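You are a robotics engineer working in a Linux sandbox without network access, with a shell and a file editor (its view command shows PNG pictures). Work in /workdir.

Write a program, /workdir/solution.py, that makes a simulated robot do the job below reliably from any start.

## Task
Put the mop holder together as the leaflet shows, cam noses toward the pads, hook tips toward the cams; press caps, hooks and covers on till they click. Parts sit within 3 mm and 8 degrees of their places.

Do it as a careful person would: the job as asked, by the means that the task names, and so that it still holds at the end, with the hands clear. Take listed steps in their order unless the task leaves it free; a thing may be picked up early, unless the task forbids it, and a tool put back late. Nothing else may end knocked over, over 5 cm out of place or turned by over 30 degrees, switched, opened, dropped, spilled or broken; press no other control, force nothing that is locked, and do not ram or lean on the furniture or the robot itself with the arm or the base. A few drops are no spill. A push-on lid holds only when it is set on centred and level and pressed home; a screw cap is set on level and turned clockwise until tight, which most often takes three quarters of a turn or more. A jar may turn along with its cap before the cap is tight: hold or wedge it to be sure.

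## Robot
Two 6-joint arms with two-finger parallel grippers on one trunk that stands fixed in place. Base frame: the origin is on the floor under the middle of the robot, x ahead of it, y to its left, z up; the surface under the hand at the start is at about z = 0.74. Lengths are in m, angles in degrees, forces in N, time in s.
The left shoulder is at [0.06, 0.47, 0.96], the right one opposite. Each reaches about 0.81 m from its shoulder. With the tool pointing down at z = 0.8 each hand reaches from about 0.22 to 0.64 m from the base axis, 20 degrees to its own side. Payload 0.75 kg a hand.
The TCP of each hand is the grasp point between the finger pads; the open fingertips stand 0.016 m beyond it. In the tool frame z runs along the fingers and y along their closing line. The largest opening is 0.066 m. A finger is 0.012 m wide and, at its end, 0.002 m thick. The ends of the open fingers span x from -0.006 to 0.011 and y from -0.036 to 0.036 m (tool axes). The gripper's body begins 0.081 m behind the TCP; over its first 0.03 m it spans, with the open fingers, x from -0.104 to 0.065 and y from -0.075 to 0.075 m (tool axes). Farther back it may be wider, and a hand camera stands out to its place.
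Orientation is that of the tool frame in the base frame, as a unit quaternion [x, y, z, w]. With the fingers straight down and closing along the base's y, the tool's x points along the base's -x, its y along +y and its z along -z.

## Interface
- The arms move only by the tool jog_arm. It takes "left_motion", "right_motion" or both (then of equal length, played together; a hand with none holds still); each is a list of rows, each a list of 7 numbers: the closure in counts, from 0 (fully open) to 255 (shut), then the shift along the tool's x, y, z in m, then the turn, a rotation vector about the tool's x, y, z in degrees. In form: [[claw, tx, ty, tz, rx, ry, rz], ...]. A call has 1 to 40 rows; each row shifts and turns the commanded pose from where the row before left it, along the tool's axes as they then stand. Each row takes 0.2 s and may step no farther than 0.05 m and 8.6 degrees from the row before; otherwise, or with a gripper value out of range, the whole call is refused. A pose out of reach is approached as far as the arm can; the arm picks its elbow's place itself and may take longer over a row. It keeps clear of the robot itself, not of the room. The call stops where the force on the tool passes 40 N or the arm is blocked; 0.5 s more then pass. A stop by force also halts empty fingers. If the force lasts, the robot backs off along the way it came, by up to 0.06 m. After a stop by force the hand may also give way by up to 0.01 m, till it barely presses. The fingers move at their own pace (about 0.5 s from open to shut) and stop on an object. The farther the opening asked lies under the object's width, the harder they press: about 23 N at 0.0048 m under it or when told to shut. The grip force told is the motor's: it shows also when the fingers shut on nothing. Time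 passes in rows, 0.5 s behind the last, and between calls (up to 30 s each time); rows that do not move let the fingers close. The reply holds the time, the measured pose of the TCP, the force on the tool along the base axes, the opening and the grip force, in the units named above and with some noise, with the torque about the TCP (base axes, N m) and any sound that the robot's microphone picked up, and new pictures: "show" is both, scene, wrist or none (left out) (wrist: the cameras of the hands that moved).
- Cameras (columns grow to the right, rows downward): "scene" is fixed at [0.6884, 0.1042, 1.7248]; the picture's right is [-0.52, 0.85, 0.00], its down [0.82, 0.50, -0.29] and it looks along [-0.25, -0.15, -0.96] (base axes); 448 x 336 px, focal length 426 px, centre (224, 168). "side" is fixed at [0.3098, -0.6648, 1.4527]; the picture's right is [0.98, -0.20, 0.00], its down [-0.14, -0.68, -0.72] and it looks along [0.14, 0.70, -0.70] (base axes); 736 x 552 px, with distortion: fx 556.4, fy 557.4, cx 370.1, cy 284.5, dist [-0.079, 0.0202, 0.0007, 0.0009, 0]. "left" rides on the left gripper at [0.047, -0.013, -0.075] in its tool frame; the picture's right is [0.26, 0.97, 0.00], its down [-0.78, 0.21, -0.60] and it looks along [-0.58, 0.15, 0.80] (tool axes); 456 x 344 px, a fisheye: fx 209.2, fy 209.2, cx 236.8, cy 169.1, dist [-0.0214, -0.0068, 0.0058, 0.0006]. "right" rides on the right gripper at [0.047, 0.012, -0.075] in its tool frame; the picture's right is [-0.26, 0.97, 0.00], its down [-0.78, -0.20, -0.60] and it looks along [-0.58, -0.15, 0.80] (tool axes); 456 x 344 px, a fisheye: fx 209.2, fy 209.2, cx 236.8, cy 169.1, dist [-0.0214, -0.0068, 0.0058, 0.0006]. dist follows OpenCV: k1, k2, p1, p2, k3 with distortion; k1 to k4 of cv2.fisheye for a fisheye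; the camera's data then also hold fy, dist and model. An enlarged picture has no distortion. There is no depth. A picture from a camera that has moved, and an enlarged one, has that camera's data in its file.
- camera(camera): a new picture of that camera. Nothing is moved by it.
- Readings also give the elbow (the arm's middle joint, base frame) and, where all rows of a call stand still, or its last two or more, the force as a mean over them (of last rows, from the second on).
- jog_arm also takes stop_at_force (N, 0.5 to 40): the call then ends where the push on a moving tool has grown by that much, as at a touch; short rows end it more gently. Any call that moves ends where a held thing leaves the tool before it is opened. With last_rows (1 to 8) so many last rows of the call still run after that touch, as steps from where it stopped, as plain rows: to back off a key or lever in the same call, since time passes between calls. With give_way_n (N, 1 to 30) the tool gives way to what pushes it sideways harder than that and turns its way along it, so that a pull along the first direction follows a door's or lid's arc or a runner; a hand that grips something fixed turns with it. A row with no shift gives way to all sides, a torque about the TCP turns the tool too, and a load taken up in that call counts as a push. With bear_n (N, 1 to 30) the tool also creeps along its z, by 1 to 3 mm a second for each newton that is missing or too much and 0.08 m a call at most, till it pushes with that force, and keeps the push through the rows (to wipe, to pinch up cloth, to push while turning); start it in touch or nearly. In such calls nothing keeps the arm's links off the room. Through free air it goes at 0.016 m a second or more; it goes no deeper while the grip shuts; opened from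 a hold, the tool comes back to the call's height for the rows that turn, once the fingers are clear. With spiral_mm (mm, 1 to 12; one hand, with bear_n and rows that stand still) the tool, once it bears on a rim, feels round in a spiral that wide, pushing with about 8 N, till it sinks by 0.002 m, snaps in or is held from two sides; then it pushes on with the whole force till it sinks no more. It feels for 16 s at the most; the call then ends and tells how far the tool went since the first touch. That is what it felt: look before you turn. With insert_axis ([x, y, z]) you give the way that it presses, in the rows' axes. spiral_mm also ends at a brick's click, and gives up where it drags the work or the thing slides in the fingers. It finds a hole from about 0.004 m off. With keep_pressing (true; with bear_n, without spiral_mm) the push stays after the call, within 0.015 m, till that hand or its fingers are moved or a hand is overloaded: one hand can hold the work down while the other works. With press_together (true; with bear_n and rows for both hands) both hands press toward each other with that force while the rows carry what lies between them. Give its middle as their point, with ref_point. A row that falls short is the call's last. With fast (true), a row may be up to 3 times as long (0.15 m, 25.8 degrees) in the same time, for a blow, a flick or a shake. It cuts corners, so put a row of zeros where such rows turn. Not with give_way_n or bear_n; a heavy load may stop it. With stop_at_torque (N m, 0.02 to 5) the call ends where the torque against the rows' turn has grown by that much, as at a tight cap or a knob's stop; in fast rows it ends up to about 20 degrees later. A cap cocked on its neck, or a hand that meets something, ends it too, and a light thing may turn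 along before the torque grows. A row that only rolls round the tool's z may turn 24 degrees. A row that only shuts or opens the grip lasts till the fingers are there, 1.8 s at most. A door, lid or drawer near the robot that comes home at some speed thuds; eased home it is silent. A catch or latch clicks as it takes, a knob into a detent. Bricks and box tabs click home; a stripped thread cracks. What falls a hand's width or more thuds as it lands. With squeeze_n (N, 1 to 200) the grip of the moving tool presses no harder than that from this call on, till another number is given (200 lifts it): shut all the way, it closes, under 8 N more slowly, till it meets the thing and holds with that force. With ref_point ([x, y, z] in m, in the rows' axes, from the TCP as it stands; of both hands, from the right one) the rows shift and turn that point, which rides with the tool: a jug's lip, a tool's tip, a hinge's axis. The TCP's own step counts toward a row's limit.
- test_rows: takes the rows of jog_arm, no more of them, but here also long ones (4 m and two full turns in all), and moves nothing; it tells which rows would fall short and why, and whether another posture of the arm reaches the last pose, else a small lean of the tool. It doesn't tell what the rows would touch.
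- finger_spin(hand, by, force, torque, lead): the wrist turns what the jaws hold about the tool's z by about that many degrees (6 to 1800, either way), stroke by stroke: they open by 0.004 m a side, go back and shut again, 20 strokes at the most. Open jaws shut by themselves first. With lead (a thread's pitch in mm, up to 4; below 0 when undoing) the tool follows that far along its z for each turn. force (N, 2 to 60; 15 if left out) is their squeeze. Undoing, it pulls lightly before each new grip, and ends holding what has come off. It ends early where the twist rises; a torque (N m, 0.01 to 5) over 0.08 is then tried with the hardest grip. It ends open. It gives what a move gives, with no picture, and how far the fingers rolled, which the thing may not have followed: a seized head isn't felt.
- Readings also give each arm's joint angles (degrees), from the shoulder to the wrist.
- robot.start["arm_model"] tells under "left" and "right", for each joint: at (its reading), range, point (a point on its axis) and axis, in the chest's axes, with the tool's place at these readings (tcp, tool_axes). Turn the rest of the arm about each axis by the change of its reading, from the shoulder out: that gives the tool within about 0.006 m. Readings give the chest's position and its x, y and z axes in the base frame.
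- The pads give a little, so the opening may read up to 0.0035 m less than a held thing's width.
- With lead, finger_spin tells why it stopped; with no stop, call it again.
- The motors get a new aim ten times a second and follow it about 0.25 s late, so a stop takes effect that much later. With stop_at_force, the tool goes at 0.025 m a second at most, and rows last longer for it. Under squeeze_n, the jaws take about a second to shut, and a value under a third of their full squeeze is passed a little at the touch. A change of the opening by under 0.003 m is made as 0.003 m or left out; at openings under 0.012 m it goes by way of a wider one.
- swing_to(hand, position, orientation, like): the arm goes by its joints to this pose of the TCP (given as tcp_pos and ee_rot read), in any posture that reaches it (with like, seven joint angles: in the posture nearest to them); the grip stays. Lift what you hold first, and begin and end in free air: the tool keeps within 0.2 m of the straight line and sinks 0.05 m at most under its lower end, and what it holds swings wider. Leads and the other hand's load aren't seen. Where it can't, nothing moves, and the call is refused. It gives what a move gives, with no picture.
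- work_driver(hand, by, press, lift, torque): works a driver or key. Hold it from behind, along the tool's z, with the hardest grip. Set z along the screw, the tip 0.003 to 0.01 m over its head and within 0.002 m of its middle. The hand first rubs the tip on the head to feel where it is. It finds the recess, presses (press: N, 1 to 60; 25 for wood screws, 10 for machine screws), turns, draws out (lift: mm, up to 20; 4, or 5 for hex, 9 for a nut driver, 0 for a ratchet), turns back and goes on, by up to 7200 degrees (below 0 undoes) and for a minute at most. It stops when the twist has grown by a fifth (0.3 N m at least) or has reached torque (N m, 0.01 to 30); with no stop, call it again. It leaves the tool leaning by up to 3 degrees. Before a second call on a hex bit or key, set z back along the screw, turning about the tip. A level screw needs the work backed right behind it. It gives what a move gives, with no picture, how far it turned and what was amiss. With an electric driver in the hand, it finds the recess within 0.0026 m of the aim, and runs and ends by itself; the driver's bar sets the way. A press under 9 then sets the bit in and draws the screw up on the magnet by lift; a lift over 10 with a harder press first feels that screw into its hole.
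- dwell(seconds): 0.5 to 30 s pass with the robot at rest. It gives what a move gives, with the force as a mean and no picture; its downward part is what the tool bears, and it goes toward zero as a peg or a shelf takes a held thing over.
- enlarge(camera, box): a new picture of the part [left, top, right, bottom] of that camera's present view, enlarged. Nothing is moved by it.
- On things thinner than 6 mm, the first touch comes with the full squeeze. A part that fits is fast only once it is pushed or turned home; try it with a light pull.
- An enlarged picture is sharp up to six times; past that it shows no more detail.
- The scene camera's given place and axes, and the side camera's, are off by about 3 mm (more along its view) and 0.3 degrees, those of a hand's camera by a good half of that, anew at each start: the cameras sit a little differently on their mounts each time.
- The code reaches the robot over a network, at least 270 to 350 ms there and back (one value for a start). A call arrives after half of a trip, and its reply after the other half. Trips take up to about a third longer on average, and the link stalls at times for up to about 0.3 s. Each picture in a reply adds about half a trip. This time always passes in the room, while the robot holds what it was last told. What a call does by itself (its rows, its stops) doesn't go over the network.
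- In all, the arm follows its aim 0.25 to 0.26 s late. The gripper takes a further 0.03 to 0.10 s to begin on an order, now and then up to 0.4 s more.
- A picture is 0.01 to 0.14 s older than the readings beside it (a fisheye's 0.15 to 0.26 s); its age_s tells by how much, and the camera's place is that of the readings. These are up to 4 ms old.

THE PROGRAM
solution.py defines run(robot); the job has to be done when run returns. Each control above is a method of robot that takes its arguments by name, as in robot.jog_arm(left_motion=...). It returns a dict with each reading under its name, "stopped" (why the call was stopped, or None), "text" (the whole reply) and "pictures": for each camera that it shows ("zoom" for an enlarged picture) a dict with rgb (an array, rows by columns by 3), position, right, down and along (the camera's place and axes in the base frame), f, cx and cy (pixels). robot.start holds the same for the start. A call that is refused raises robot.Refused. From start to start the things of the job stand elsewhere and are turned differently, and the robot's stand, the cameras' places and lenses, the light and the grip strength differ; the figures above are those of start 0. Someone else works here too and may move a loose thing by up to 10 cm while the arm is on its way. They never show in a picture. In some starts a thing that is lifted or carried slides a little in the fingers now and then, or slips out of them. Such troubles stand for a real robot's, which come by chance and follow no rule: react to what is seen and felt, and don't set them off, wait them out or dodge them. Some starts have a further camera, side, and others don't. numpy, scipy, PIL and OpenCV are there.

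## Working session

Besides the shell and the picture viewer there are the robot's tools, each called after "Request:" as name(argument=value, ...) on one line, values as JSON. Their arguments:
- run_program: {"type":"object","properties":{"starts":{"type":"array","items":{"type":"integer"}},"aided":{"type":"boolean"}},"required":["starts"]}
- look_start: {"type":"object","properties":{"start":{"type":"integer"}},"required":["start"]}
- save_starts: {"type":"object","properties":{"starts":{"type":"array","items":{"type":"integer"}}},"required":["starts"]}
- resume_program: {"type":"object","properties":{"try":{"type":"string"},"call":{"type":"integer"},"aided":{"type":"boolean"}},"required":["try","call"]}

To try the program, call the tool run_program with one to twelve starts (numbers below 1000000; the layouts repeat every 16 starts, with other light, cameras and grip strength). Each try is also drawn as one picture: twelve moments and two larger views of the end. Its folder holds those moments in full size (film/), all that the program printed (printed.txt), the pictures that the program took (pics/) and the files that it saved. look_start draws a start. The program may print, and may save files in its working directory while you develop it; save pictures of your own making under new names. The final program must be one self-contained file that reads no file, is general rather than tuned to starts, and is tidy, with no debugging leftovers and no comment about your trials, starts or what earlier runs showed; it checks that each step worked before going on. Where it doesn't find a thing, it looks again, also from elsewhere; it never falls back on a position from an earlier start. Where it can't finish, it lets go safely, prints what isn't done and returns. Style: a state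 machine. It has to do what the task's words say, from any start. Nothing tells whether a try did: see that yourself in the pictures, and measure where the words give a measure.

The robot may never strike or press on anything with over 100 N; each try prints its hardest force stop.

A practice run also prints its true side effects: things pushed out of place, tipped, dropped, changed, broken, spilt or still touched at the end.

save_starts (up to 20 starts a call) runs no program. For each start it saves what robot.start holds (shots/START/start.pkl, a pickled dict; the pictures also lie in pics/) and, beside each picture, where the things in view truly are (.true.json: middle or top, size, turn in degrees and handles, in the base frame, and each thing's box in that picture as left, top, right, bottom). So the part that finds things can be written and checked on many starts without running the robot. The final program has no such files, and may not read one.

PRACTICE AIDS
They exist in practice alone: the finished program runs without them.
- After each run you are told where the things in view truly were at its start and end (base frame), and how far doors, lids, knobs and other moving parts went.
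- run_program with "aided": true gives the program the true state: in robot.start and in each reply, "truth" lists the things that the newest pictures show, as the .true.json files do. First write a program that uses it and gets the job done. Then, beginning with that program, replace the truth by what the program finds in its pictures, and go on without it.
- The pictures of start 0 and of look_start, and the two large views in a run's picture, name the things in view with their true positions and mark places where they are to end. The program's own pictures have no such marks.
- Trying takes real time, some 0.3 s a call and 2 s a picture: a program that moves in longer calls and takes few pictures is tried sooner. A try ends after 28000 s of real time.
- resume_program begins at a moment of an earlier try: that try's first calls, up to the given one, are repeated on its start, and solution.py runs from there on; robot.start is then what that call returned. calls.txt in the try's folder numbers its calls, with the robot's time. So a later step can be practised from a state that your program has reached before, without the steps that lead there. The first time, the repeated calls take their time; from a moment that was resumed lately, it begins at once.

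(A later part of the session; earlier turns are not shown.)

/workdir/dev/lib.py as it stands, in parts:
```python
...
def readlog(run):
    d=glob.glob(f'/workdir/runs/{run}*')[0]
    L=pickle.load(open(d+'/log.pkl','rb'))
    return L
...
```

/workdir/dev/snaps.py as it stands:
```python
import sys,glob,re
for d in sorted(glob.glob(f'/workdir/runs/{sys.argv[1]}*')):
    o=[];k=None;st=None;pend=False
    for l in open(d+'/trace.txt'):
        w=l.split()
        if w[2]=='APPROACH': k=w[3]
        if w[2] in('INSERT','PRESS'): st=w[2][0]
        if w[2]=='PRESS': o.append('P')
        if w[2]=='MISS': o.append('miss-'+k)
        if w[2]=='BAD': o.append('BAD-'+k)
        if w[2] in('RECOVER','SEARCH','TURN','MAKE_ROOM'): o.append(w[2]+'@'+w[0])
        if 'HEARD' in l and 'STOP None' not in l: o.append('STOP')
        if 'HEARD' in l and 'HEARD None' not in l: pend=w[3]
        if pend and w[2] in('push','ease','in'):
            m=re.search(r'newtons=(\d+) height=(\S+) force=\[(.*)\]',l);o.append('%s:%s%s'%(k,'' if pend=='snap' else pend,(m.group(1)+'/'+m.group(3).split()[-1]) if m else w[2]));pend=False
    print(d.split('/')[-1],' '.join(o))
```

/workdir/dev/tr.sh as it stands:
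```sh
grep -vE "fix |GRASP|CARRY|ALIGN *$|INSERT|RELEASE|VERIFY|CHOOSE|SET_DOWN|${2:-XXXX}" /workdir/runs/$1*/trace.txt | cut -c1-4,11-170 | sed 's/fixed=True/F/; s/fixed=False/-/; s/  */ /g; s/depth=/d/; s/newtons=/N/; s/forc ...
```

Request:
run_program(starts=[136,130,132,140,135,138,139,129,131,137,141,142], aided=true)

```text
start 136: the program ran to its end; ended at 1162 s after 773 calls; force stops 0; side effects: none; picture: runs/024_start136/film.png
truly, at the start (base frame, m): grip cam middle [0.519, 0.303, 0.761], turned 48.0 degrees; grip pad middle [0.588, -0.079, 0.763], turned 28.0 degrees; grip cam middle [0.64, 0.25, 0.761], turned 30.0 degrees; grip pad middle [0.29, -0.235, 0.751], turned 137.0 degrees; grip cam middle [0.591, 0.182, 0.761], turned -51.0 degrees; grip pad middle [0.348, -0.347, 0.763], turned 43.0 degrees; cam cap middle [0.627, 0.326, 0.756], turned 83.0 degrees; cam cap middle [0.529, 0.225, 0.756], turned -21.0 degrees; cam cap middle [0.333, 0.038, 0.756], turned -97.0 degrees; tool hook middle [0.42, -0.235, 0.782], turned -90.0 degrees; tool hook middle [0.42, -0.295, 0.782], turned -90.0 degrees; tool hook middle [0.42, -0.355, 0.782], turned -90.0 degrees; screw cover middle [0.479, 0.179, 0.756], turned -71.0 degrees; screw cover middle [0.331, -0.096, 0.756], turned 155.0 degrees; mop holder work board middle [0.485, -0.055, 0.751], turned -90.0 degrees; holder rail middle [0.515, -0.055, 0.769], turned -90.0 degrees
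truly, at the end (base frame, m): grip cam middle [0.531, -0.042, 0.769], turned -92.0 degrees; grip pad middle [0.528, -0.188, 0.771], turned 90.0 degrees; grip cam middle [0.53, 0.059, 0.769], turned -90.0 degrees; grip pad middle [0.528, -0.089, 0.771], turned -90.0 degrees; grip cam middle [0.531, -0.141, 0.769], turned -89.0 degrees; grip pad middle [0.528, 0.011, 0.771], turned 90.0 degrees; cam cap middle [0.53, 0.064, 0.789], turned -24.0 degrees; cam cap middle [0.531, -0.136, 0.789], turned -79.0 degrees; cam cap middle [0.531, -0.036, 0.789], turned -99.0 degrees; tool hook middle [0.49, -0.136, 0.785], turned -90.0 degrees; tool hook middle [0.49, -0.036, 0.785], turned -90.0 degrees; tool hook middle [0.489, 0.064, 0.785], turned -89.0 degrees; screw cover middle [0.514, 0.111, 0.765], turned -90.0 degrees; screw cover middle [0.515, -0.223, 0.765], turned -90.0 degrees; glass spray bottle middle [0.336, 0.655, 0.816], turned -78.0 degrees; folded blue t-shirt middle [0.43, -0.61, 0.771], turned -89.0 degrees

start 130: the program ran to its end; ended at 1451 s after 907 calls; force stops 0; side effects: none; picture: runs/024_start130/film.png
truly, at the start (base frame, m): grip cam middle [0.494, 0.343, 0.761], turned 153.0 degrees; grip pad middle [0.64, -0.01, 0.763], turned 28.0 degrees; grip cam middle [0.506, 0.184, 0.761], turned -55.0 degrees; grip pad middle [0.381, -0.259, 0.763], turned 55.0 degrees; grip cam middle [0.669, 0.243, 0.761], turned 121.0 degrees; grip pad middle [0.551, -0.29, 0.763], turned 95.0 degrees; cam cap middle [0.592, 0.21, 0.756], turned -29.0 degrees; cam cap middle [0.608, 0.357, 0.756], turned 41.0 degrees; cam cap middle [0.441, 0.305, 0.756], turned -122.0 degrees; tool hook middle [0.47, -0.235, 0.782],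 turned -90.0 degrees; tool hook middle [0.47, -0.295, 0.782], turned -90.0 degrees; tool hook middle [0.47, -0.355, 0.782], turned -90.0 degrees; screw cover middle [0.689, 0.18, 0.756], turned 78.0 degrees; screw cover middle [0.439, -0.126, 0.756], turned 119.0 degrees; mop holder work board middle [0.535, -0.055, 0.751], turned -90.0 degrees; holder rail middle [0.565, -0.055, 0.769], turned -90.0 degrees
truly, at the end (base frame, m): grip cam middle [0.581, -0.142, 0.769], turned -89.0 degrees; grip pad middle [0.579, 0.011, 0.771], turned 90.0 degrees; grip cam middle [0.582, -0.041, 0.769], turned -88.0 degrees; grip pad middle [0.579, -0.189, 0.771], turned 90.0 degrees; grip cam middle [0.581, 0.059, 0.769], turned -91.0 degrees; grip pad middle [0.579, -0.089, 0.771], turned 91.0 degrees; cam cap middle [0.581, -0.136, 0.789], turned -77.0 degrees; cam cap middle [0.581, 0.064, 0.789], turned -74.0 degrees; cam cap middle [0.581, -0.036, 0.789], turned 150.0 degrees; tool hook middle [0.54, 0.064, 0.785], turned -90.0 degrees; tool hook middle [0.54, -0.036, 0.785], turned -90.0 degrees; tool hook middle [0.54, -0.136, 0.785], turned -90.0 degrees; screw cover middle [0.565, -0.223, 0.765], turned 89.0 degrees; screw cover middle [0.565, 0.111, 0.765], turned 89.0 degrees; glass spray bottle middle [0.386, 0.655, 0.816], turned -78.0 degrees; folded blue t-shirt middle [0.48, -0.61, 0.771], turned -89.0 degrees

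start 132: the program ran to its end; ended at 1376 s after 870 calls; force stops 0; side effects: none; picture: runs/024_start132/film.png
truly, at the start (base frame, m): grip cam middle [0.599, 0.213, 0.761], turned -171.0 degrees; grip pad middle [0.534, -0.356, 0.763], turned -126.0 degrees; grip cam middle [0.519, 0.333, 0.761], turned -101.0 degrees; grip pad middle [0.421, -0.372, 0.763], turned 167.0 degrees; grip cam middle [0.451, 0.289, 0.761], turned 34.0 degrees; grip pad middle [0.462, -0.16, 0.763], turned -173.0 degrees; cam cap middle [0.675, 0.272, 0.756], turned -2.0 degrees; cam cap middle [0.658, 0.32, 0.756], turned -176.0 degrees; cam cap middle [0.643, 0.171, 0.756], turned -101.0 degrees; tool hook middle [0.47, -0.235, 0.782], turned -90.0 degrees; tool hook middle [0.47, -0.295, 0.782], turned -90.0 degrees; tool hook middle [0.47, -0.355, 0.782], turned -90.0 degrees; screw cover middle [0.358, 0.043, 0.756], turned 126.0 degrees; screw cover middle [0.455, -0.111, 0.756], turned 95.0 degrees; mop holder work board middle [0.535, -0.055, 0.751], turned -90.0 degrees; holder rail middle [0.565, -0.055, 0.769], turned -90.0 degrees
truly, at the end (base frame, m): grip cam middle [0.581, -0.04, 0.769], turned -88.0 degrees; grip pad middle [0.579, -0.088, 0.771], turned 89.0 degrees; grip cam middle [0.581, -0.14, 0.769], turned -89.0 degrees; grip pad middle [0.578, -0.188, 0.771], turned -90.0 degrees; grip cam middle [0.581, 0.06, 0.769], turned -90.0 degrees; grip pad middle [0.58, 0.012, 0.771], turned -90.0 degrees; cam cap middle [0.581, -0.134, 0.789], turned -62.0 degrees; cam cap middle [0.581, 0.066, 0.789], turned 125.0 degrees; cam cap middle [0.581, -0.034, 0.789], turned -84.0 degrees; tool hook middle [0.54, 0.066, 0.785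], turned -89.0 degrees; tool hook middle [0.54, -0.034, 0.785], turned -91.0 degrees; tool hook middle [0.54, -0.134, 0.785], turned -90.0 degrees; screw cover middle [0.566, 0.113, 0.765], turned -90.0 degrees; screw cover middle [0.565, -0.221, 0.765], turned 90.0 degrees; glass spray bottle middle [0.386, 0.655, 0.816], turned -78.0 degrees; folded blue t-shirt middle [0.48, -0.609, 0.771], turned -89.0 degrees

start 140: the program ran to its end; ended at 1213 s after 762 calls; force stops 0; side effects: none; picture: runs/024_start140/film.png
truly, at the start (base frame, m): grip cam middle [0.563, 0.237, 0.761], turned 75.0 degrees; grip pad middle [0.408, -0.518, 0.763], turned -110.0 degrees; grip cam middle [0.44, 0.22, 0.761], turned 152.0 degrees; grip pad middle [0.546, -0.265, 0.763], turned -23.0 degrees; grip cam middle [0.541, 0.151, 0.761], turned -21.0 degrees; grip pad middle [0.421, -0.394, 0.763], turned 68.0 degrees; cam cap middle [0.35, 0.287, 0.756], turned 144.0 degrees; cam cap middle [0.417, 0.16, 0.756], turned -45.0 degrees; cam cap middle [0.27, 0.092, 0.756], turned 129.0 degrees; tool hook middle [0.37, -0.285, 0.782], turned -90.0 degrees; tool hook middle [0.37, -0.345, 0.782], turned -90.0 degrees; tool hook middle [0.37, -0.405, 0.782], turned -90.0 degrees; screw cover middle [0.314, 0.214, 0.756], turned 58.0 degrees; screw cover middle [0.578, -0.052, 0.756], turned -15.0 degrees; mop holder work board middle [0.435, -0.105, 0.751], turned -90.0 degrees; holder rail middle [0.465, -0.105, 0.769], turned -90.0 degrees
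truly, at the end (base frame, m): grip cam middle [0.481, 0.009, 0.769], turned -88.0 degrees; grip pad middle [0.478, -0.239, 0.771], turned -90.0 degrees; grip cam middle [0.48, -0.092, 0.769], turned -90.0 degrees; grip pad middle [0.478, -0.039, 0.771], turned 90.0 degrees; grip cam middle [0.48, -0.191, 0.769], turned -90.0 degrees; grip pad middle [0.478, -0.139, 0.771], turned 90.0 degrees; cam cap middle [0.48, -0.086, 0.789], turned 22.0 degrees; cam cap middle [0.481, 0.014, 0.789], turned -74.0 degrees; cam cap middle [0.48, -0.186, 0.789], turned 55.0 degrees; tool hook middle [0.44, 0.014, 0.785], turned -90.0 degrees; tool hook middle [0.439, -0.186, 0.785], turned -91.0 degrees; tool hook middle [0.439, -0.086, 0.785], turned -91.0 degrees; screw cover middle [0.464, -0.273, 0.765], turned 90.0 degrees; screw cover middle [0.465, 0.061, 0.765], turned -90.0 degrees; glass spray bottle middle [0.286, 0.605, 0.816], turned -78.0 degrees; folded blue t-shirt middle [0.38, -0.66, 0.771], turned -89.0 degrees

start 135: the program ran to its end; ended at 1118 s after 765 calls; force stops 0; side effects: none; picture: runs/024_start135/film.png
truly, at the start (base frame, m): grip cam middle [0.414, 0.318, 0.761], turned -76.0 degrees; grip pad middle [0.342, 0.036, 0.763], turned 174.0 degrees; grip cam middle [0.545, 0.28, 0.761], turned 105.0 degrees; grip pad middle [0.378, -0.331, 0.763], turned 94.0 degrees; grip cam middle [0.476, 0.391, 0.761], turned 140.0 degrees; grip pad middle [0.594, -0.284, 0.763], turned 108.0 degrees; cam cap middle [0.597, 0.338, 0.756], turned 24.0 degrees; cam cap middle [0.482, 0.451, 0.756], turned 117.0 degrees; cam cap middle [0.603, 0.15, 0.756], turned -8.0 degrees; tool hook middle [0.42, -0.135, 0.782], turned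 -90.0 degrees; tool hook middle [0.42, -0.195, 0.782], turned -90.0 degrees; tool hook middle [0.42, -0.255, 0.782], turned -90.0 degrees; screw cover middle [0.634, 0.219, 0.756], turned 138.0 degrees; screw cover middle [0.304, -0.173, 0.755], turned 38.0 degrees; mop holder work board middle [0.485, 0.045, 0.751], turned -90.0 degrees; holder rail middle [0.515, 0.045, 0.769], turned -90.0 degrees
truly, at the end (base frame, m): grip cam middle [0.532, -0.04, 0.769], turned -91.0 degrees; grip pad middle [0.529, 0.012, 0.771], turned 90.0 degrees; grip cam middle [0.531, 0.16, 0.769], turned -88.0 degrees; grip pad middle [0.529, 0.113, 0.771], turned 90.0 degrees; grip cam middle [0.531, 0.061, 0.769], turned -91.0 degrees; grip pad middle [0.53, -0.087, 0.771], turned 90.0 degrees; cam cap middle [0.532, -0.034, 0.789], turned -50.0 degrees; cam cap middle [0.531, 0.166, 0.789], turned 99.0 degrees; cam cap middle [0.531, 0.066, 0.789], turned -12.0 degrees; tool hook middle [0.49, 0.066, 0.785], turned -90.0 degrees; tool hook middle [0.491, -0.034, 0.785], turned -90.0 degrees; tool hook middle [0.49, 0.166, 0.785], turned -89.0 degrees; screw cover middle [0.515, 0.213, 0.765], turned 90.0 degrees; screw cover middle [0.516, -0.121, 0.765], turned 90.0 degrees; folded blue t-shirt middle [0.43, -0.51, 0.771], turned -89.0 degrees; folded blue t-shirt middle [0.44, -0.506, 0.75], turned -91.0 degrees

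start 138: the program ran to its end; ended at 1275 s after 792 calls; force stops 0; side effects: none; picture: runs/024_start138/film.png
truly, at the start (base frame, m): grip cam middle [0.654, 0.288, 0.761], turned 150.0 degrees; grip pad middle [0.373, -0.165, 0.763], turned -144.0 degrees; grip cam middle [0.493, 0.347, 0.761], turned 135.0 degrees; grip pad middle [0.392, -0.334, 0.763], turned -108.0 degrees; grip cam middle [0.534, 0.181, 0.761], turned -52.0 degrees; grip pad middle [0.43, -0.17, 0.763], turned -17.0 degrees; cam cap middle [0.599, 0.26, 0.756], turned 23.0 degrees; cam cap middle [0.639, 0.337, 0.756], turned 14.0 degrees; cam cap middle [0.352, 0.072, 0.752], turned 44.0 degrees; tool hook middle [0.47, -0.235, 0.782], turned -90.0 degrees; tool hook middle [0.47, -0.295, 0.782], turned -90.0 degrees; tool hook middle [0.47, -0.355, 0.782], turned -90.0 degrees; screw cover middle [0.416, 0.124, 0.756], turned -30.0 degrees; screw cover middle [0.4, 0.017, 0.756], turned -163.0 degrees; mop holder work board middle [0.535, -0.055, 0.751], turned -90.0 degrees; holder rail middle [0.565, -0.055, 0.769], turned -90.0 degrees
truly, at the end (base frame, m): grip cam middle [0.58, -0.141, 0.769], turned -89.0 degrees; grip pad middle [0.578, 0.012, 0.771], turned -90.0 degrees; grip cam middle [0.58, 0.06, 0.769], turned -91.0 degrees; grip pad middle [0.578, -0.188, 0.771], turned -90.0 degrees; grip cam middle [0.581, -0.041, 0.769], turned -89.0 degrees; grip pad middle [0.578, -0.088, 0.771], turned 89.0 degrees; cam cap middle [0.58, -0.135, 0.789], turned -35.0 degrees; cam cap middle [0.581, 0.065, 0.789], turned -105.0 degrees; cam cap middle [0.58, -0.035, 0.789], turned -89.0 degrees; tool hook middle [0.54, 0.065, 0.785], turned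 -91.0 degrees; tool hook middle [0.539, -0.035, 0.785], turned -90.0 degrees; tool hook middle [0.539, -0.135, 0.785], turned -90.0 degrees; screw cover middle [0.564, -0.222, 0.765], turned -90.0 degrees; screw cover middle [0.565, 0.112, 0.765], turned 90.0 degrees; glass spray bottle middle [0.386, 0.655, 0.816], turned -78.0 degrees; folded blue t-shirt middle [0.48, -0.61, 0.771], turned -89.0 degrees

start 139: the program ran to its end; ended at 1256 s after 768 calls; force stops 0; side effects: none; picture: runs/024_start139/film.png
truly, at the start (base frame, m): grip cam middle [0.407, 0.308, 0.761], turned -90.0 degrees; grip pad middle [0.615, -0.233, 0.763], turned -106.0 degrees; grip cam middle [0.626, 0.251, 0.761], turned -131.0 degrees; grip pad middle [0.613, -0.398, 0.763], turned -14.0 degrees; grip cam middle [0.45, 0.24, 0.761], turned 56.0 degrees; grip pad middle [0.283, -0.17, 0.746], turned 153.0 degrees; cam cap middle [0.521, 0.239, 0.756], turned -19.0 degrees; cam cap middle [0.634, 0.184, 0.756], turned -19.0 degrees; cam cap middle [0.618, 0.125, 0.756], turned 34.0 degrees; tool hook middle [0.42, -0.235, 0.782], turned -90.0 degrees; tool hook middle [0.42, -0.295, 0.782], turned -90.0 degrees; tool hook middle [0.42, -0.355, 0.782], turned -90.0 degrees; screw cover middle [0.324, 0.088, 0.756], turned -67.0 degrees; screw cover middle [0.359, 0.0, 0.756], turned -25.0 degrees; mop holder work board middle [0.485, -0.055, 0.751], turned -90.0 degrees; holder rail middle [0.515, -0.055, 0.769], turned -90.0 degrees
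truly, at the end (base frame, m): grip cam middle [0.531, -0.141, 0.769], turned -93.0 degrees; grip pad middle [0.53, 0.011, 0.771], turned -90.0 degrees; grip cam middle [0.532, 0.059, 0.769], turned -94.0 degrees; grip pad middle [0.53, -0.089, 0.771], turned 90.0 degrees; grip cam middle [0.532, -0.041, 0.769], turned -89.0 degrees; grip pad middle [0.53, -0.189, 0.771], turned -90.0 degrees; cam cap middle [0.532, -0.136, 0.789], turned -73.0 degrees; cam cap middle [0.532, 0.064, 0.789], turned -33.0 degrees; cam cap middle [0.532, -0.036, 0.789], turned 36.0 degrees; tool hook middle [0.491, -0.036, 0.785], turned -90.0 degrees; tool hook middle [0.491, -0.136, 0.785], turned -90.0 degrees; tool hook middle [0.491, 0.064, 0.785], turned -90.0 degrees; screw cover middle [0.516, 0.111, 0.765], turned -90.0 degrees; screw cover middle [0.516, -0.223, 0.765], turned 90.0 degrees; glass spray bottle middle [0.336, 0.655, 0.816], turned -78.0 degrees; folded blue t-shirt middle [0.43, -0.61, 0.771], turned -89.0 degrees

start 129: the program ran to its end; ended at 1185 s after 777 calls; force stops 0; side effects: none; picture: runs/024_start129/film.png
truly, at the start (base frame, m): grip cam middle [0.529, 0.347, 0.761], turned -100.0 degrees; grip pad middle [0.574, -0.393, 0.763], turned -84.0 degrees; grip cam middle [0.423, 0.291, 0.761], turned -90.0 degrees; grip pad middle [0.565, -0.302, 0.763], turned 143.0 degrees; grip cam middle [0.635, 0.295, 0.761], turned 94.0 degrees; grip pad middle [0.639, -0.276, 0.763], turned 179.0 degrees; cam cap middle [0.401, 0.19, 0.756], turned 46.0 degrees; cam cap middle [0.585, 0.276, 0.756], turned 12.0 degrees; cam cap middle [0.326, 0.076, 0.756], turned 40.0 degrees; tool hook middle [0.42, -0.235, 0.782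], turned -90.0 degrees; tool hook middle [0.42, -0.295, 0.782], turned -90.0 degrees; tool hook middle [0.42, -0.355, 0.782], turned -90.0 degrees; screw cover middle [0.327, 0.181, 0.756], turned 7.0 degrees; screw cover middle [0.303, -0.194, 0.754], turned -23.0 degrees; mop holder work board middle [0.485, -0.055, 0.751], turned -90.0 degrees; holder rail middle [0.515, -0.055, 0.769], turned -90.0 degrees
truly, at the end (base frame, m): grip cam middle [0.532, 0.059, 0.769], turned -91.0 degrees; grip pad middle [0.53, -0.187, 0.771], turned -90.0 degrees; grip cam middle [0.532, -0.04, 0.769], turned -88.0 degrees; grip pad middle [0.53, 0.013, 0.771], turned -90.0 degrees; grip cam middle [0.532, -0.14, 0.769], turned -90.0 degrees; grip pad middle [0.53, -0.087, 0.771], turned -90.0 degrees; cam cap middle [0.532, -0.135, 0.789], turned -2.0 degrees; cam cap middle [0.532, 0.065, 0.789], turned -18.0 degrees; cam cap middle [0.532, -0.035, 0.789], turned 24.0 degrees; tool hook middle [0.491, -0.035, 0.785], turned -89.0 degrees; tool hook middle [0.491, -0.135, 0.785], turned -90.0 degrees; tool hook middle [0.491, 0.065, 0.785], turned -90.0 degrees; screw cover middle [0.516, 0.112, 0.765], turned -90.0 degrees; screw cover middle [0.516, -0.222, 0.765], turned 89.0 degrees; glass spray bottle middle [0.336, 0.655, 0.816], turned -78.0 degrees; folded blue t-shirt middle [0.43, -0.61, 0.771], turned -89.0 degrees

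start 131: the program ran to its end; ended at 1546 s after 902 calls; force stops 0; side effects: none; picture: runs/024_start131/film.png
truly, at the start (base frame, m): grip cam middle [0.543, 0.337, 0.761], turned 152.0 degrees; grip pad middle [0.595, -0.009, 0.763], turned 72.0 degrees; grip cam middle [0.621, 0.419, 0.761], turned -23.0 degrees; grip pad middle [0.374, -0.041, 0.763], turned -161.0 degrees; grip cam middle [0.629, 0.354, 0.761], turned -140.0 degrees; grip pad middle [0.617, -0.214, 0.763], turned 21.0 degrees; cam cap middle [0.485, 0.432, 0.756], turned 77.0 degrees; cam cap middle [0.48, 0.336, 0.756], turned -85.0 degrees; cam cap middle [0.375, 0.472, 0.756], turned -89.0 degrees; tool hook middle [0.42, -0.085, 0.782], turned -90.0 degrees; tool hook middle [0.42, -0.145, 0.782], turned -90.0 degrees; tool hook middle [0.42, -0.205, 0.782], turned -90.0 degrees; screw cover middle [0.329, 0.185, 0.756], turned 46.0 degrees; screw cover middle [0.319, -0.003, 0.756], turned 15.0 degrees; mop holder work board middle [0.485, 0.095, 0.751], turned -90.0 degrees; holder rail middle [0.515, 0.095, 0.769], turned -90.0 degrees
truly, at the end (base frame, m): grip cam middle [0.529, 0.111, 0.769], turned -91.0 degrees; grip pad middle [0.528, -0.037, 0.771], turned 90.0 degrees; grip cam middle [0.53, 0.01, 0.769], turned -89.0 degrees; grip pad middle [0.527, 0.164, 0.771], turned -90.0 degrees; grip cam middle [0.53, 0.211, 0.769], turned -90.0 degrees; grip pad middle [0.528, 0.063, 0.771], turned 90.0 degrees; cam cap middle [0.53, 0.016, 0.789], turned 89.0 degrees; cam cap middle [0.53, 0.216, 0.789], turned -101.0 degrees; cam cap middle [0.53, 0.116, 0.789], turned 150.0 degrees; tool hook middle [0.489, 0.116, 0.785], turned -90.0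 degrees; tool hook middle [0.489, 0.216, 0.785], turned -89.0 degrees; tool hook middle [0.489, 0.016, 0.785], turned -91.0 degrees; screw cover middle [0.513, 0.263, 0.765], turned 90.0 degrees; screw cover middle [0.514, -0.071, 0.765], turned -90.0 degrees; folded blue t-shirt middle [0.43, -0.46, 0.771], turned -89.0 degrees; security tag middle [0.345, -0.608, 0.751], turned -65.0 degrees

start 137: the program ran to its end; ended at 1005 s after 645 calls; force stops 0; side effects: none; picture: runs/024_start137/film.png
truly, at the start (base frame, m): grip cam middle [0.567, 0.41, 0.761], turned 126.0 degrees; grip pad middle [0.412, -0.362, 0.763], turned 85.0 degrees; grip cam middle [0.501, 0.447, 0.761], turned 177.0 degrees; grip pad middle [0.325, -0.189, 0.763], turned -147.0 degrees; grip cam middle [0.545, 0.351, 0.761], turned 177.0 degrees; grip pad middle [0.324, -0.14, 0.763], turned 68.0 degrees; cam cap middle [0.404, 0.427, 0.756], turned -175.0 degrees; cam cap middle [0.4, 0.285, 0.756], turned -113.0 degrees; cam cap middle [0.29, 0.25, 0.756], turned -141.0 degrees; tool hook middle [0.37, -0.135, 0.782], turned -90.0 degrees; tool hook middle [0.37, -0.195, 0.782], turned -90.0 degrees; tool hook middle [0.37, -0.255, 0.782], turned -90.0 degrees; screw cover middle [0.351, 0.203, 0.756], turned 27.0 degrees; screw cover middle [0.563, -0.164, 0.756], turned -117.0 degrees; mop holder work board middle [0.435, 0.045, 0.751], turned -90.0 degrees; holder rail middle [0.465, 0.045, 0.769], turned -90.0 degrees
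truly, at the end (base frame, m): grip cam middle [0.481, 0.06, 0.769], turned -91.0 degrees; grip pad middle [0.479, 0.112, 0.771], turned 90.0 degrees; grip cam middle [0.48, 0.16, 0.769], turned -90.0 degrees; grip pad middle [0.479, 0.013, 0.771], turned -91.0 degrees; grip cam middle [0.48, -0.04, 0.769], turned -91.0 degrees; grip pad middle [0.479, -0.088, 0.771], turned 91.0 degrees; cam cap middle [0.481, 0.166, 0.789], turned -149.0 degrees; cam cap middle [0.481, -0.034, 0.789], turned -81.0 degrees; cam cap middle [0.481, 0.066, 0.789], turned -97.0 degrees; tool hook middle [0.44, 0.066, 0.785], turned -89.0 degrees; tool hook middle [0.44, 0.166, 0.785], turned -90.0 degrees; tool hook middle [0.44, -0.035, 0.785], turned -91.0 degrees; screw cover middle [0.465, 0.213, 0.765], turned -90.0 degrees; screw cover middle [0.465, -0.121, 0.765], turned -89.0 degrees; folded blue t-shirt middle [0.38, -0.51, 0.771], turned -89.0 degrees; folded blue t-shirt middle [0.39, -0.506, 0.75], turned -91.0 degrees

start 141: the program ran to its end; ended at 1120 s after 733 calls; force stops 0; side effects: none; picture: runs/024_start141/film.png
truly, at the start (base frame, m): grip cam middle [0.411, 0.315, 0.761], turned -159.0 degrees; grip pad middle [0.403, -0.098, 0.763], turned -74.0 degrees; grip cam middle [0.603, 0.42, 0.761], turned -68.0 degrees; grip pad middle [0.399, -0.333, 0.763], turned 103.0 degrees; grip cam middle [0.486, 0.417, 0.761], turned 60.0 degrees; grip pad middle [0.606, -0.181, 0.763], turned -7.0 degrees; cam cap middle [0.52, 0.33, 0.756], turned -10.0 degrees; cam cap middle [0.625, 0.369, 0.756], turned 28.0 degrees; cam cap middle [0.367, 0.368, 0.756], turned 176.0 degrees; tool hook middle [0.42, -0.135, 0.782], turned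 -90.0 degrees; tool hook middle [0.42, -0.195, 0.782], turned -90.0 degrees; tool hook middle [0.42, -0.255, 0.782], turned -90.0 degrees; screw cover middle [0.377, 0.202, 0.756], turned 49.0 degrees; screw cover middle [0.419, 0.018, 0.756], turned -161.0 degrees; mop holder work board middle [0.485, 0.045, 0.751], turned -90.0 degrees; holder rail middle [0.515, 0.045, 0.769], turned -90.0 degrees
truly, at the end (base frame, m): grip cam middle [0.532, -0.04, 0.769], turned -92.0 degrees; grip pad middle [0.53, 0.012, 0.771], turned -90.0 degrees; grip cam middle [0.532, 0.159, 0.769], turned -91.0 degrees; grip pad middle [0.53, 0.112, 0.771], turned 89.0 degrees; grip cam middle [0.531, 0.06, 0.769], turned -94.0 degrees; grip pad middle [0.529, -0.088, 0.771], turned 90.0 degrees; cam cap middle [0.532, 0.165, 0.789], turned -25.0 degrees; cam cap middle [0.532, -0.035, 0.789], turned 24.0 degrees; cam cap middle [0.532, 0.065, 0.789], turned -139.0 degrees; tool hook middle [0.491, 0.165, 0.785], turned -89.0 degrees; tool hook middle [0.491, -0.035, 0.785], turned -90.0 degrees; tool hook middle [0.491, 0.065, 0.785], turned -90.0 degrees; screw cover middle [0.516, 0.212, 0.765], turned 90.0 degrees; screw cover middle [0.516, -0.122, 0.765], turned -90.0 degrees; folded blue t-shirt middle [0.43, -0.51, 0.771], turned -89.0 degrees; glass spray bottle middle [0.336, 0.755, 0.816], turned -78.0 degrees

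start 142: the program ran to its end; ended at 1144 s after 738 calls; force stops 0; side effects: none; picture: runs/024_start142/film.png
truly, at the start (base frame, m): grip cam middle [0.554, 0.232, 0.761], turned 177.0 degrees; grip pad middle [0.526, -0.421, 0.763], turned -8.0 degrees; grip cam middle [0.545, 0.176, 0.761], turned 132.0 degrees; grip pad middle [0.325, -0.293, 0.763], turned 90.0 degrees; grip cam middle [0.408, 0.243, 0.761], turned -163.0 degrees; grip pad middle [0.324, -0.365, 0.763], turned -41.0 degrees; cam cap middle [0.414, 0.161, 0.756], turned 107.0 degrees; cam cap middle [0.441, 0.301, 0.756], turned 96.0 degrees; cam cap middle [0.304, 0.248, 0.756], turned -169.0 degrees; tool hook middle [0.37, -0.285, 0.782], turned -90.0 degrees; tool hook middle [0.37, -0.345, 0.782], turned -90.0 degrees; tool hook middle [0.37, -0.405, 0.782], turned -90.0 degrees; screw cover middle [0.35, 0.113, 0.756], turned 14.0 degrees; screw cover middle [0.374, -0.202, 0.756], turned -85.0 degrees; mop holder work board middle [0.435, -0.105, 0.751], turned -90.0 degrees; holder rail middle [0.465, -0.105, 0.769], turned -90.0 degrees
truly, at the end (base frame, m): grip cam middle [0.481, 0.008, 0.769], turned -91.0 degrees; grip pad middle [0.478, -0.039, 0.771], turned 90.0 degrees; grip cam middle [0.48, -0.092, 0.769], turned -89.0 degrees; grip pad middle [0.478, -0.139, 0.771], turned -90.0 degrees; grip cam middle [0.48, -0.191, 0.769], turned -90.0 degrees; grip pad middle [0.478, -0.239, 0.771], turned -90.0 degrees; cam cap middle [0.481, -0.086, 0.789], turned 136.0 degrees; cam cap middle [0.481, 0.014, 0.789], turned -85.0 degrees; cam cap middle [0.48, -0.186, 0.789], turned 142.0 degrees; tool hook middle [0.44, 0.014, 0.785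], turned -90.0 degrees; tool hook middle [0.439, -0.186, 0.785], turned -91.0 degrees; tool hook middle [0.44, -0.086, 0.785], turned -91.0 degrees; screw cover middle [0.465, 0.061, 0.765], turned -90.0 degrees; screw cover middle [0.464, -0.273, 0.765], turned -89.0 degrees; glass spray bottle middle [0.286, 0.605, 0.816], turned -78.0 degrees; short divider middle [0.379, 0.644, 0.765], turned -90.0 degrees
```

```bash
cd /workdir/dev && mkdir -p bak24 && cp s[0-9]*_*.py bak24/ && python3 snaps.py 024 | cut -c1-420; ls ../runs/024_start136; for d in ../runs/024*; do cat $d/printed.txt | head -5; done
```

```text
024_start129 miss-cam miss-cam cap:19/22.9 cap:19/23.6 cap:14/18.0 hook:14/15.7 hook:14/18.7 hook:9/15.1 P cover:14/20.1 P cover:19/25.4
024_start130 miss-cap cap:14/20.9 cap:9/16.0 MAKE_ROOM@512 SEARCH@512 cap:9/19.0 hook:9/15.2 hook:14/20.0 hook:19/23.2 RECOVER@730 SEARCH@734 P cover:14/18.5 cover:9/13.1
024_start131 BAD-pad TURN@348 BAD-cam BAD-pad cap:4/7.9 cap:4/12.2 MAKE_ROOM@462 SEARCH@462 cap:9/15.1 hook:14/17.6 SEARCH@556 hook:19/23.0 hook:19/21.7 cover:9/16.1 cover:4/10.5 BAD-cover TURN@752 BAD-cam BAD-pad TURN@796 BAD-pad BAD-pad BAD-pad BAD-pad BAD-pad BAD-pad
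024_start132 SEARCH@71 miss-cam miss-pad miss-pad cap:14/17.6 cap:9/19.7 cap:14/22.8 hook:14/18.2 hook:14/19.4 hook:14/17.6 P cover:14/19.0 cover:4/9.9
024_start135 miss-cam miss-cam miss-pad miss-cap cap:14/18.6 cap:19/21.7 cap:19/20.9 hook:14/18.9 hook:24/25.7 hook:14/19.9 cover:9/15.1 cover:9/14.4 BAD-cover TURN@746
024_start136 miss-cam BAD-pad SEARCH@370 cap:9/17.8 cap:19/20.0 cap:14/20.1 hook:14/18.5 hook:14/20.2 hook:14/19.7 P cover:19/25.2 P cover:14/19.8
024_start137 cap:9/12.5 cap:14/18.7 cap:14/19.1 hook:14/19.5 hook:14/17.8 hook:9/15.9 cover:4/12.1 cover:9/14.5 BAD-cover
024_start138 miss-cam BAD-pad BAD-pad cap:14/20.1 cap:9/15.3 cap:9/15.5 hook:9/12.6 hook:19/21.8 hook:14/17.1 cover:9/12.4 P cover:19/22.9
024_start139 miss-pad BAD-pad BAD-pad TURN@373 cap:14/21.5 cap:9/19.3 cap:14/18.8 hook:9/18.4 hook:14/19.3 hook:9/14.0 cover:9/15.4 P cover:14/18.8
024_start140 BAD-pad cap:4/15.2 cap:4/13.1 miss-cap cap:14/22.3 hook:14/19.7 hook:9/14.4 hook:14/18.9 P cover:14/16.9 cover:9/12.9
024_start141 miss-cam SEARCH@200 cap:14/23.0 cap:9/19.5 cap:14/20.8 hook:24/25.4 hook:9/14.1 hook:19/22.9 P cover:14/20.7 RECOVER@679 SEARCH@683 cover:9/14.2
024_start142 miss-cam cap:14/20.8 miss-cap cap:9/15.8 cap:9/15.1 hook:14/20.8 hook:14/20.3 hook:19/23.5 P cover:14/17.0 cover:9/17.9
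calls.txt
film
film.png
log.pkl
pics
printed.txt
solution.py
trace.txt
```

```bash
cd /workdir/runs && for r in 024_start131 024_start135 024_start136 024_start137 024_start138 024_start139 024_start140; do echo $r; awk '/^ *[0-9]+ +[0-9]+s [A-Z]/{st=$3} /review/{l=$0} /BAD/{print st, l}' $r/trace.txt | sed 's/  */ /g; s/review //; s/kind=//' | cut -c1-130; done
```

```text
024_start131
INSPECT 333 510s cam o0.94 s1.00 v0.91 misfit=[0.4 0.6 0.4 16.6] rival=-0.00 turn=True
INSPECT 364 570s pad o0.00 s0.00 v0.00 misfit=[0.0 0.0 0.0 0.0] rival=0.00 turn=False
INSPECT 371 582s pad o0.68 s0.89 v0.19 misfit=[0.1 0.2 0.4 0.0] rival=0.03 turn=True
INSPECT 730 1155s cam o0.83 s0.97 v0.55 misfit=[0.2 0.1 0.3 5.0] rival=-0.02 turn=True
INSPECT 768 1228s pad o0.00 s0.00 v0.00 misfit=[0.0 0.0 0.0 0.0] rival=0.00 turn=False
INSPECT 775 1246s pad o0.48 s0.84 v0.06 misfit=[0.1 0.1 0.1 0.2] rival=-0.06 turn=True
INSPECT 812 1321s pad o0.76 s0.91 v0.96 misfit=[2.1 1.2 19.0 0.6] rival=0.05 turn=True
INSPECT 828 1360s pad o0.00 s0.00 v0.00 misfit=[0.0 0.0 0.0 0.0] rival=0.00 turn=False
INSPECT 835 1378s pad o0.69 s0.88 v0.30 misfit=[2.6 3.5 6.5 2.1] rival=0.05 turn=True
INSPECT 857 1435s pad o0.76 s0.92 v1.00 misfit=[2.2 1.2 21.5 0.4] rival=0.06 turn=True
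INSPECT 870 1462s pad o0.00 s0.00 v0.02 misfit=[0.0 0.0 0.0 0.0] rival=0.01 turn=False
INSPECT 877 1480s pad o0.68 s0.80 v0.15 misfit=[0.1 0.1 0.3 0.6] rival=-0.00 turn=True
024_start135
INSPECT 734 1065s cam o0.84 s0.94 v0.46 misfit=[0.4 0.6 0.4 12.5] rival=-0.02 turn=True
024_start136
INSPECT 354 531s pad o0.80 s0.87 v0.99 misfit=[1.8 1.4 21.0 1.2] rival=0.07 turn=True
024_start137
INSPECT 629 962s pad o0.78 s0.92 v0.95 misfit=[1.9 1.7 19.4 0.7] rival=0.05 turn=True
024_start138
INSPECT 350 551s pad o0.77 s0.91 v0.97 misfit=[1.7 1.5 19.5 0.6] rival=0.05 turn=True
INSPECT 363 578s pad o0.84 s0.87 v0.89 misfit=[0.7 0.1 2.6 1.6] rival=0.07 turn=True
024_start139
INSPECT 358 588s cam o0.95 s1.00 v0.91 misfit=[0.2 0.0 0.4 5.4] rival=-0.01 turn=True
INSPECT 358 588s pad o0.79 s0.92 v0.98 misfit=[1.8 1.8 21.3 0.5] rival=0.06 turn=True
024_start140
INSPECT 338 543s pad o0.79 s0.92 v0.94 misfit=[1.9 0.9 17.8 0.8] rival=0.06 turn=True
```

```bash
cd /workdir/dev && cat b6.py tw.sh; sh tw.sh 024_start130 505 530 'ease|fix' | cut -c1-170; echo; sh tw.sh 024_start131 455 475 'ease|fix' | cut -c1-170; echo;  sh tw.sh 024_start130 718 745 'ease|fix' | cut -c1-170; echo; sh tw.sh 024_start141 668 695 'ease|fix' | cut -c1-170
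```

```text
from show import *
exec([l for l in open('b0.py') if l.startswith('RC=')][0]);out=[]
for d in sorted(glob.glob('/workdir/runs/02[013-9]*')):
    run=d.split('/')[-1];s=int(run.split('start')[1]);L=readlog(run);TR={e['call']:e['r'].get('truth') for e in L if 'r' in e};rail=pose(rot('z',-90),(*RC[s%16],0.749))
    st={};cur=None
    for e in L:
        if e['tag']=='snap': cur=e['state']
        if e['tag']=='look': st[e['call']]=cur
    for c,e in scenes(run).items():
        if not(st[c]=='inspect' or st[c] in('verify','approach') and e['kind']=='pad'): continue
        v=e['view']
        for x in TR[c] or []:
            if x['name']!='grip pad': continue
            p=apply(inv(rail),x['centre'])*1000
            for q in POCKETS:
                S=e['rail']@pose(p=np.array([*q,8])*MM)
                if np.hypot(*(p[:2]-q))<12 and v.shows(v.project(S[:3,3]),60) and np.linalg.norm(S[:2,3]-e['hand'][:2,3])<(0.17 if st[c]=='inspect' else 0.05):
                    out.append(dict(run=run,call=c,what=st[c],S=S,up=p[2]-22,tilt=x['tilt'],rgb=np.clip(v.rgb,0,255).astype(np.uint8),T=v.T,focal=v.focal,middle=v.middle,rail=e['rail'],gap=e['gap'],hand=e['hand'],seated=[(n,T) for n,T in e['seated'] if np.abs(T-S).max()>1e-4]))
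pickle.dump(out,open('/tmp/seatlooks.pkl','wb'));print(len(out),[(d['run'][2:],d['call'],d['what'],round(d['up']),d['tilt']) for d in out if d['up']>1.5 or d['tilt']>3])
# tw.sh RUN a b : compact trace window
sh /workdir/dev/tr.sh $1 "CHECK_HOLD|LIFT${4:+|$4}" | awk -v a=$2 -v b=$3 '$1>=a && $1<=b' | cut -c1-130 | sed 's/ 0.0 0.0 0.0\]/]/' | awk '/ease/{printf "%s ", substr($0, index($0,"e[")+1); next} {print}'
 505 push N4 height=1.0 f[-3.1 -1.4 8.7]
 506 HEARD snap STOP None
 506 push N9 height=0.4 f[-3.8 -2.0 16.0]
 512 MAKE_ROOM 
 512 SEARCH 
 516 saw parts=[('hook', 299, -94, 33), ('hook', 239, -94, 33), ('hook', 179, -95, 36), ('cover', 71, -126, 8)]
 519 saw parts=[('hook', 180, -95, 36), ('hook', 239, -95, 33), ('hook', 299, -94, 34), ('cover', 70, -126, 8)]
 524 saw parts=[('cap', -413, 42, 7), ('cover', 71, -126, 8), ('cover', -236, 123, 7)]
 524 APPROACH cap at [-413 42 7.] -> -120 left c8.2 w21 tilt 25>25 q[ 36 56 52 7 45 -11.]
 527 saw parts=[('cap', -412, 40, 7)]

 455 in e[-0.3 0.1 -1.2 1.1 0.1 0.1]
 456 HEARD snap STOP None
 456 push N4 height=0.9 f[1.5 -2.9 12.2]
 462 MAKE_ROOM 
 462 SEARCH 
 466 saw parts=[('cap', -241, -34, 7), ('cover', 98, -196, 7), ('cover', -90, -186, 7)]
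 466 APPROACH cap at [-241 -34 7.] -> -120 left c5.0 w21 tilt 0>0 q[30 49 63 -6 69 4.]
 469 saw parts=[('cap', -241, -35, 8)]

 723 saw parts=[('cover', 70, -125, 8)]
 730 at e[-16.1 1.2 -18.9 -0.2 -2.1 0.1]
 730 RECOVER 
 734 saw parts=[('cover', 71, -126, 9)]
 734 SEARCH 
 734 APPROACH cover at [ 71 -126 9.] -> -167 STOPOVER right c12.4 w25 tilt 0>0 q[48 57 54 3 70 3.]
 740 saw parts=[('cover', 71, -127, 8)]

 671 saw parts=[('cover', -158, -138, 9)]
 678 at e[0.1 -1.0 -0.2 0.6 0 -0.3]
 679 grip g0.0 width=58.0
 679 RECOVER 
 683 saw parts=[('cover', -95, -104, 9)]
 683 SEARCH 
 683 APPROACH cover at [ -95 -104 9.] -> -167 left c6.6 w58 tilt 10>10 q[ 26 43 79 14 53 -72.]
 686 saw parts=[('cover', -95, -103, 8)]
 694 at e[0.3 0.1 0 -0.1 -0.5 0.0]
 695 grip g57.1 width=58.0
```

```bash
cd /workdir/dev && awk '$1>=718 && $1<=752' ../runs/024_start130/trace.txt | cut -c1-150; sed -n 722,732p ../runs/024_start130/calls.txt | cut -c1-200; python3 - <<'EOF'
from lib import *
L=readlog('024_start130')
for e in L:
    if e['tag']=='call' and 722<=e['call']<=732 and 'right_tcp_pos' in e['r']: print(e['call'],e['r']['right_tcp_pos'],e['r']['right_contact_force'],e['r']['right_joint angles'],e['r']['text'][:0], [l for l in e['r']['text'].split('\n') if ':' not in l[:28]][:2])
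EOF
```

```text
 723 1149s       fix cha=[-0.7 -0.8 0.4 0.2 0.0 0.2]
 723 1149s     saw parts=[('cover', 70, -125, 8)]
 723 1149s     hover o0.99 s0.93 v1.00 cha=[0.3 -1.3 -0.2 -0.6 -1.2 0.6] fixed=True
 723 1149s GRASP 
 728 1156s     ease err=[0.9 -2.5 5.0 0.0 0.0 0.0]
 729 1157s     ease err=[0.5 -1.4 -0.3 0.0 0.0 0.0]
 730 1158s     at err=[-16.1 1.2 -18.9 -0.2 -2.1 0.1]
 730 1158s RECOVER 
 734 1162s       fix cha=[0.1 -0.3 -0.7 0.1 0.2 -0.2]
 734 1162s     saw parts=[('cover', 71, -126, 9)]
 734 1162s SEARCH 
 734 1162s CHOOSE 
 734 1162s APPROACH cover at [  71. -126.    9.] -> -167 STOPOVER right c12.4 w25 tilt 0>0 q[48. 57. 54.  3. 70.  3.]
 740 1182s     saw parts=[('cover', 71, -127, 8)]
 740 1182s     hover o0.97 s0.90 v1.00 cha=[0.3 1.0 -0.3 -0.3 0.3 -0.5] fixed=False
 740 1182s GRASP 
 744 1187s     ease err=[-0.3 -0.6 -0.8 0.0 0.0 0.0]
 745 1188s     ease err=[-0.4 -0.4 -0.1 0.0 0.0 0.0]
 746 1189s     ease err=[0.0 -0.1 -0.9 0.0 0.0 0.0]
 747 1190s     ease err=[0.1 -0.1 1.0 0.0 0.0 0.0]
 748 1192s     at err=[0.6 -0.0 -0.0 0.0 -0.1 -0.2]
 749 1193s     grip gap=24.1 width=25.0
 749 1193s LIFT 
 752 1195s       fix cha=[-0.2 -0.1 -0.2 0.0 -0.0 -0.0]
 752 1195s     held o0.93 s0.92 v1.00 cha=[0.0 -0.6 -0.7 -0.2 0.0 -0.1] fixed=True chi=0.55
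 752 1195s CARRY 
722 1148.8 s jog_arm
723 1149.2 s enlarge
724 1150.9 s jog_arm
725 1152.2 s jog_arm
726 1153.2 s jog_arm
727 1154.7 s jog_arm
728 1155.7 s jog_arm
729 1156.8 s jog_arm
730 1157.9 s jog_arm
731 1159.0 s jog_arm
732 1160.8 s jog_arm
722 [0.3502, -0.5484, 1.1041] [-5.2, 1.2, -4.1] [-15.0, -12.3, 0.0, 95.1, -0.1, 94.8, -15.0]  ["left joints allow a turn about the tool's z of: [170.0, -180.0]"]
724 [0.3502, -0.5484, 1.1041] [-5.4, 1.2, -4.8] [-15.0, -12.3, 0.0, 95.1, -0.1, 94.8, -15.0]  ["left joints allow a turn about the tool's z of: [170.0, -180.0]"]
725 [0.3502, -0.5484, 1.1041] [-5.9, 0.6, -4.0] [-15.0, -12.3, 0.0, 95.1, -0.1, 94.8, -15.0]  ["left joints allow a turn about the tool's z of: [170.0, -180.0]"]
726 [0.3502, -0.5484, 1.1041] [-6.3, 1.4, -4.6] [-15.0, -12.3, 0.0, 95.1, -0.1, 94.8, -15.0]  ["left joints allow a turn about the tool's z of: [170.0, -180.0]"]
727 [0.3503, -0.5484, 1.1041] [-4.8, 1.2, -3.7] [-15.0, -12.3, 0.0, 95.1, -0.1, 94.8, -15.0]  ["left joints allow a turn about the tool's z of: [170.0, -180.0]"]
728 [0.3502, -0.5484, 1.1041] [-5.9, 0.6, -4.0] [-15.0, -12.3, 0.0, 95.1, -0.1, 94.8, -15.0]  ["left joints allow a turn about the tool's z of: [170.0, -180.0]"]
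729 [0.3503, -0.5484, 1.1041] [-4.6, 1.6, -3.8] [-15.0, -12.3, 0.0, 95.1, -0.1, 94.8, -15.0]  ["left joints allow a turn about the tool's z of: [170.0, -180.0]"]
730 [0.3503, -0.5484, 1.1041] [-5.8, 1.3, -4.3] [-15.0, -12.3, 0.0, 95.1, -0.1, 94.8, -15.0]  ["left joints allow a turn about the tool's z of: [170.0, -180.0]"]
731 [0.3503, -0.5484, 1.1041] [-5.7, 1.0, -4.6] [-15.0, -12.3, 0.0, 95.1, -0.1, 94.8, -15.0]  ["left joints allow a turn about the tool's z of: [170.0, -180.0]"]
732 [0.3503, -0.5484, 1.1041] [-4.9, 1.9, -4.0] [-15.0, -12.3, 0.0, 95.1, -0.1, 94.8, -15.0]  ["left joints allow a turn about the tool's z of: [170.0, -180.0]"]
```

```bash
cd /workdir/dev && grep APPROACH ../runs/024_start130/trace.txt | awk '$1>700 && $1<730' | cut -c1-170;  python3 - <<'EOF'
from lib import *
L=readlog('024_start130')
for e in L:
    if e['tag']=='call' and 722<=e['call']<=732 and 'left_tcp_pos' in e['r']: print(e['call'],e['r']['left_tcp_pos'],e['r']['left_contact_force'],e['r']['left_joint angles'],e['r']['left_elbow'],[l[:150] for l in e['r']['text'].split('\n') if ':' not in l[:28] and 'allow a turn' not in l][:2])
EOF
```

```text
 716 1127s APPROACH cover at [  71. -126.    8.] -> -167 left c10.9 w58 tilt 35>35 q[ 25.  57.  60.  43.  52. -87.]
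722 [0.4354, -0.1248, 0.8277] [-8.4, 13.2, 2.6] [56.6, 60.2, 0.0, 43.7, 6.5, 38.4, -6.1] [0.2202, 0.2281, 1.0571] []
724 [0.4356, -0.1255, 0.828] [-7.2, 11.9, 2.3] [56.6, 60.3, 0.0, 43.5, 6.6, 38.4, -6.1] [0.2202, 0.2281, 1.0571] []
725 [0.4373, -0.1199, 0.7963] [11.5, -17.4, -7.0] [56.7, 60.6, 0.0, 50.2, 5.0, 29.1, -4.5] [0.2199, 0.227, 1.0552] []
726 [0.4388, -0.1258, 0.813] [-5.8, 9.3, -0.4] [56.9, 60.4, 0.0, 47.4, 4.4, 31.6, -4.7] [0.2191, 0.2272, 1.056] []
727 [0.4343, -0.122, 0.7854] [-5.4, 9.7, 2.8] [56.9, 63.1, 0.0, 46.4, 5.1, 32.5, -4.8] [0.2209, 0.2231, 1.0431] []
728 [0.4354, -0.1202, 0.7873] [10.8, -15.7, -6.2] [56.9, 62.7, 0.0, 46.9, 4.2, 32.4, -4.1] [0.2199, 0.224, 1.0451] []
729 [0.4359, -0.1214, 0.7909] [-4.0, 5.4, -2.4] [56.9, 62.5, 0.0, 46.5, 4.4, 32.9, -4.2] [0.2201, 0.2239, 1.046] []
730 [0.4387, -0.125, 0.8023] [-9.1, 15.0, 2.4] [56.8, 62.6, 0.0, 44.2, 4.5, 34.7, -4.4] [0.2211, 0.2238, 1.045] []
731 [0.4388, -0.1253, 0.8022] [-10.3, 14.3, 1.5] [56.8, 62.8, 0.0, 43.9, 4.5, 35.0, -4.4] [0.2212, 0.224, 1.044] []
732 [0.4383, -0.1246, 0.8463] [1.7, -1.3, -5.0] [56.8, 58.7, 0.0, 43.3, 4.1, 39.8, -3.7] [0.2168, 0.2301, 1.0651] []
```

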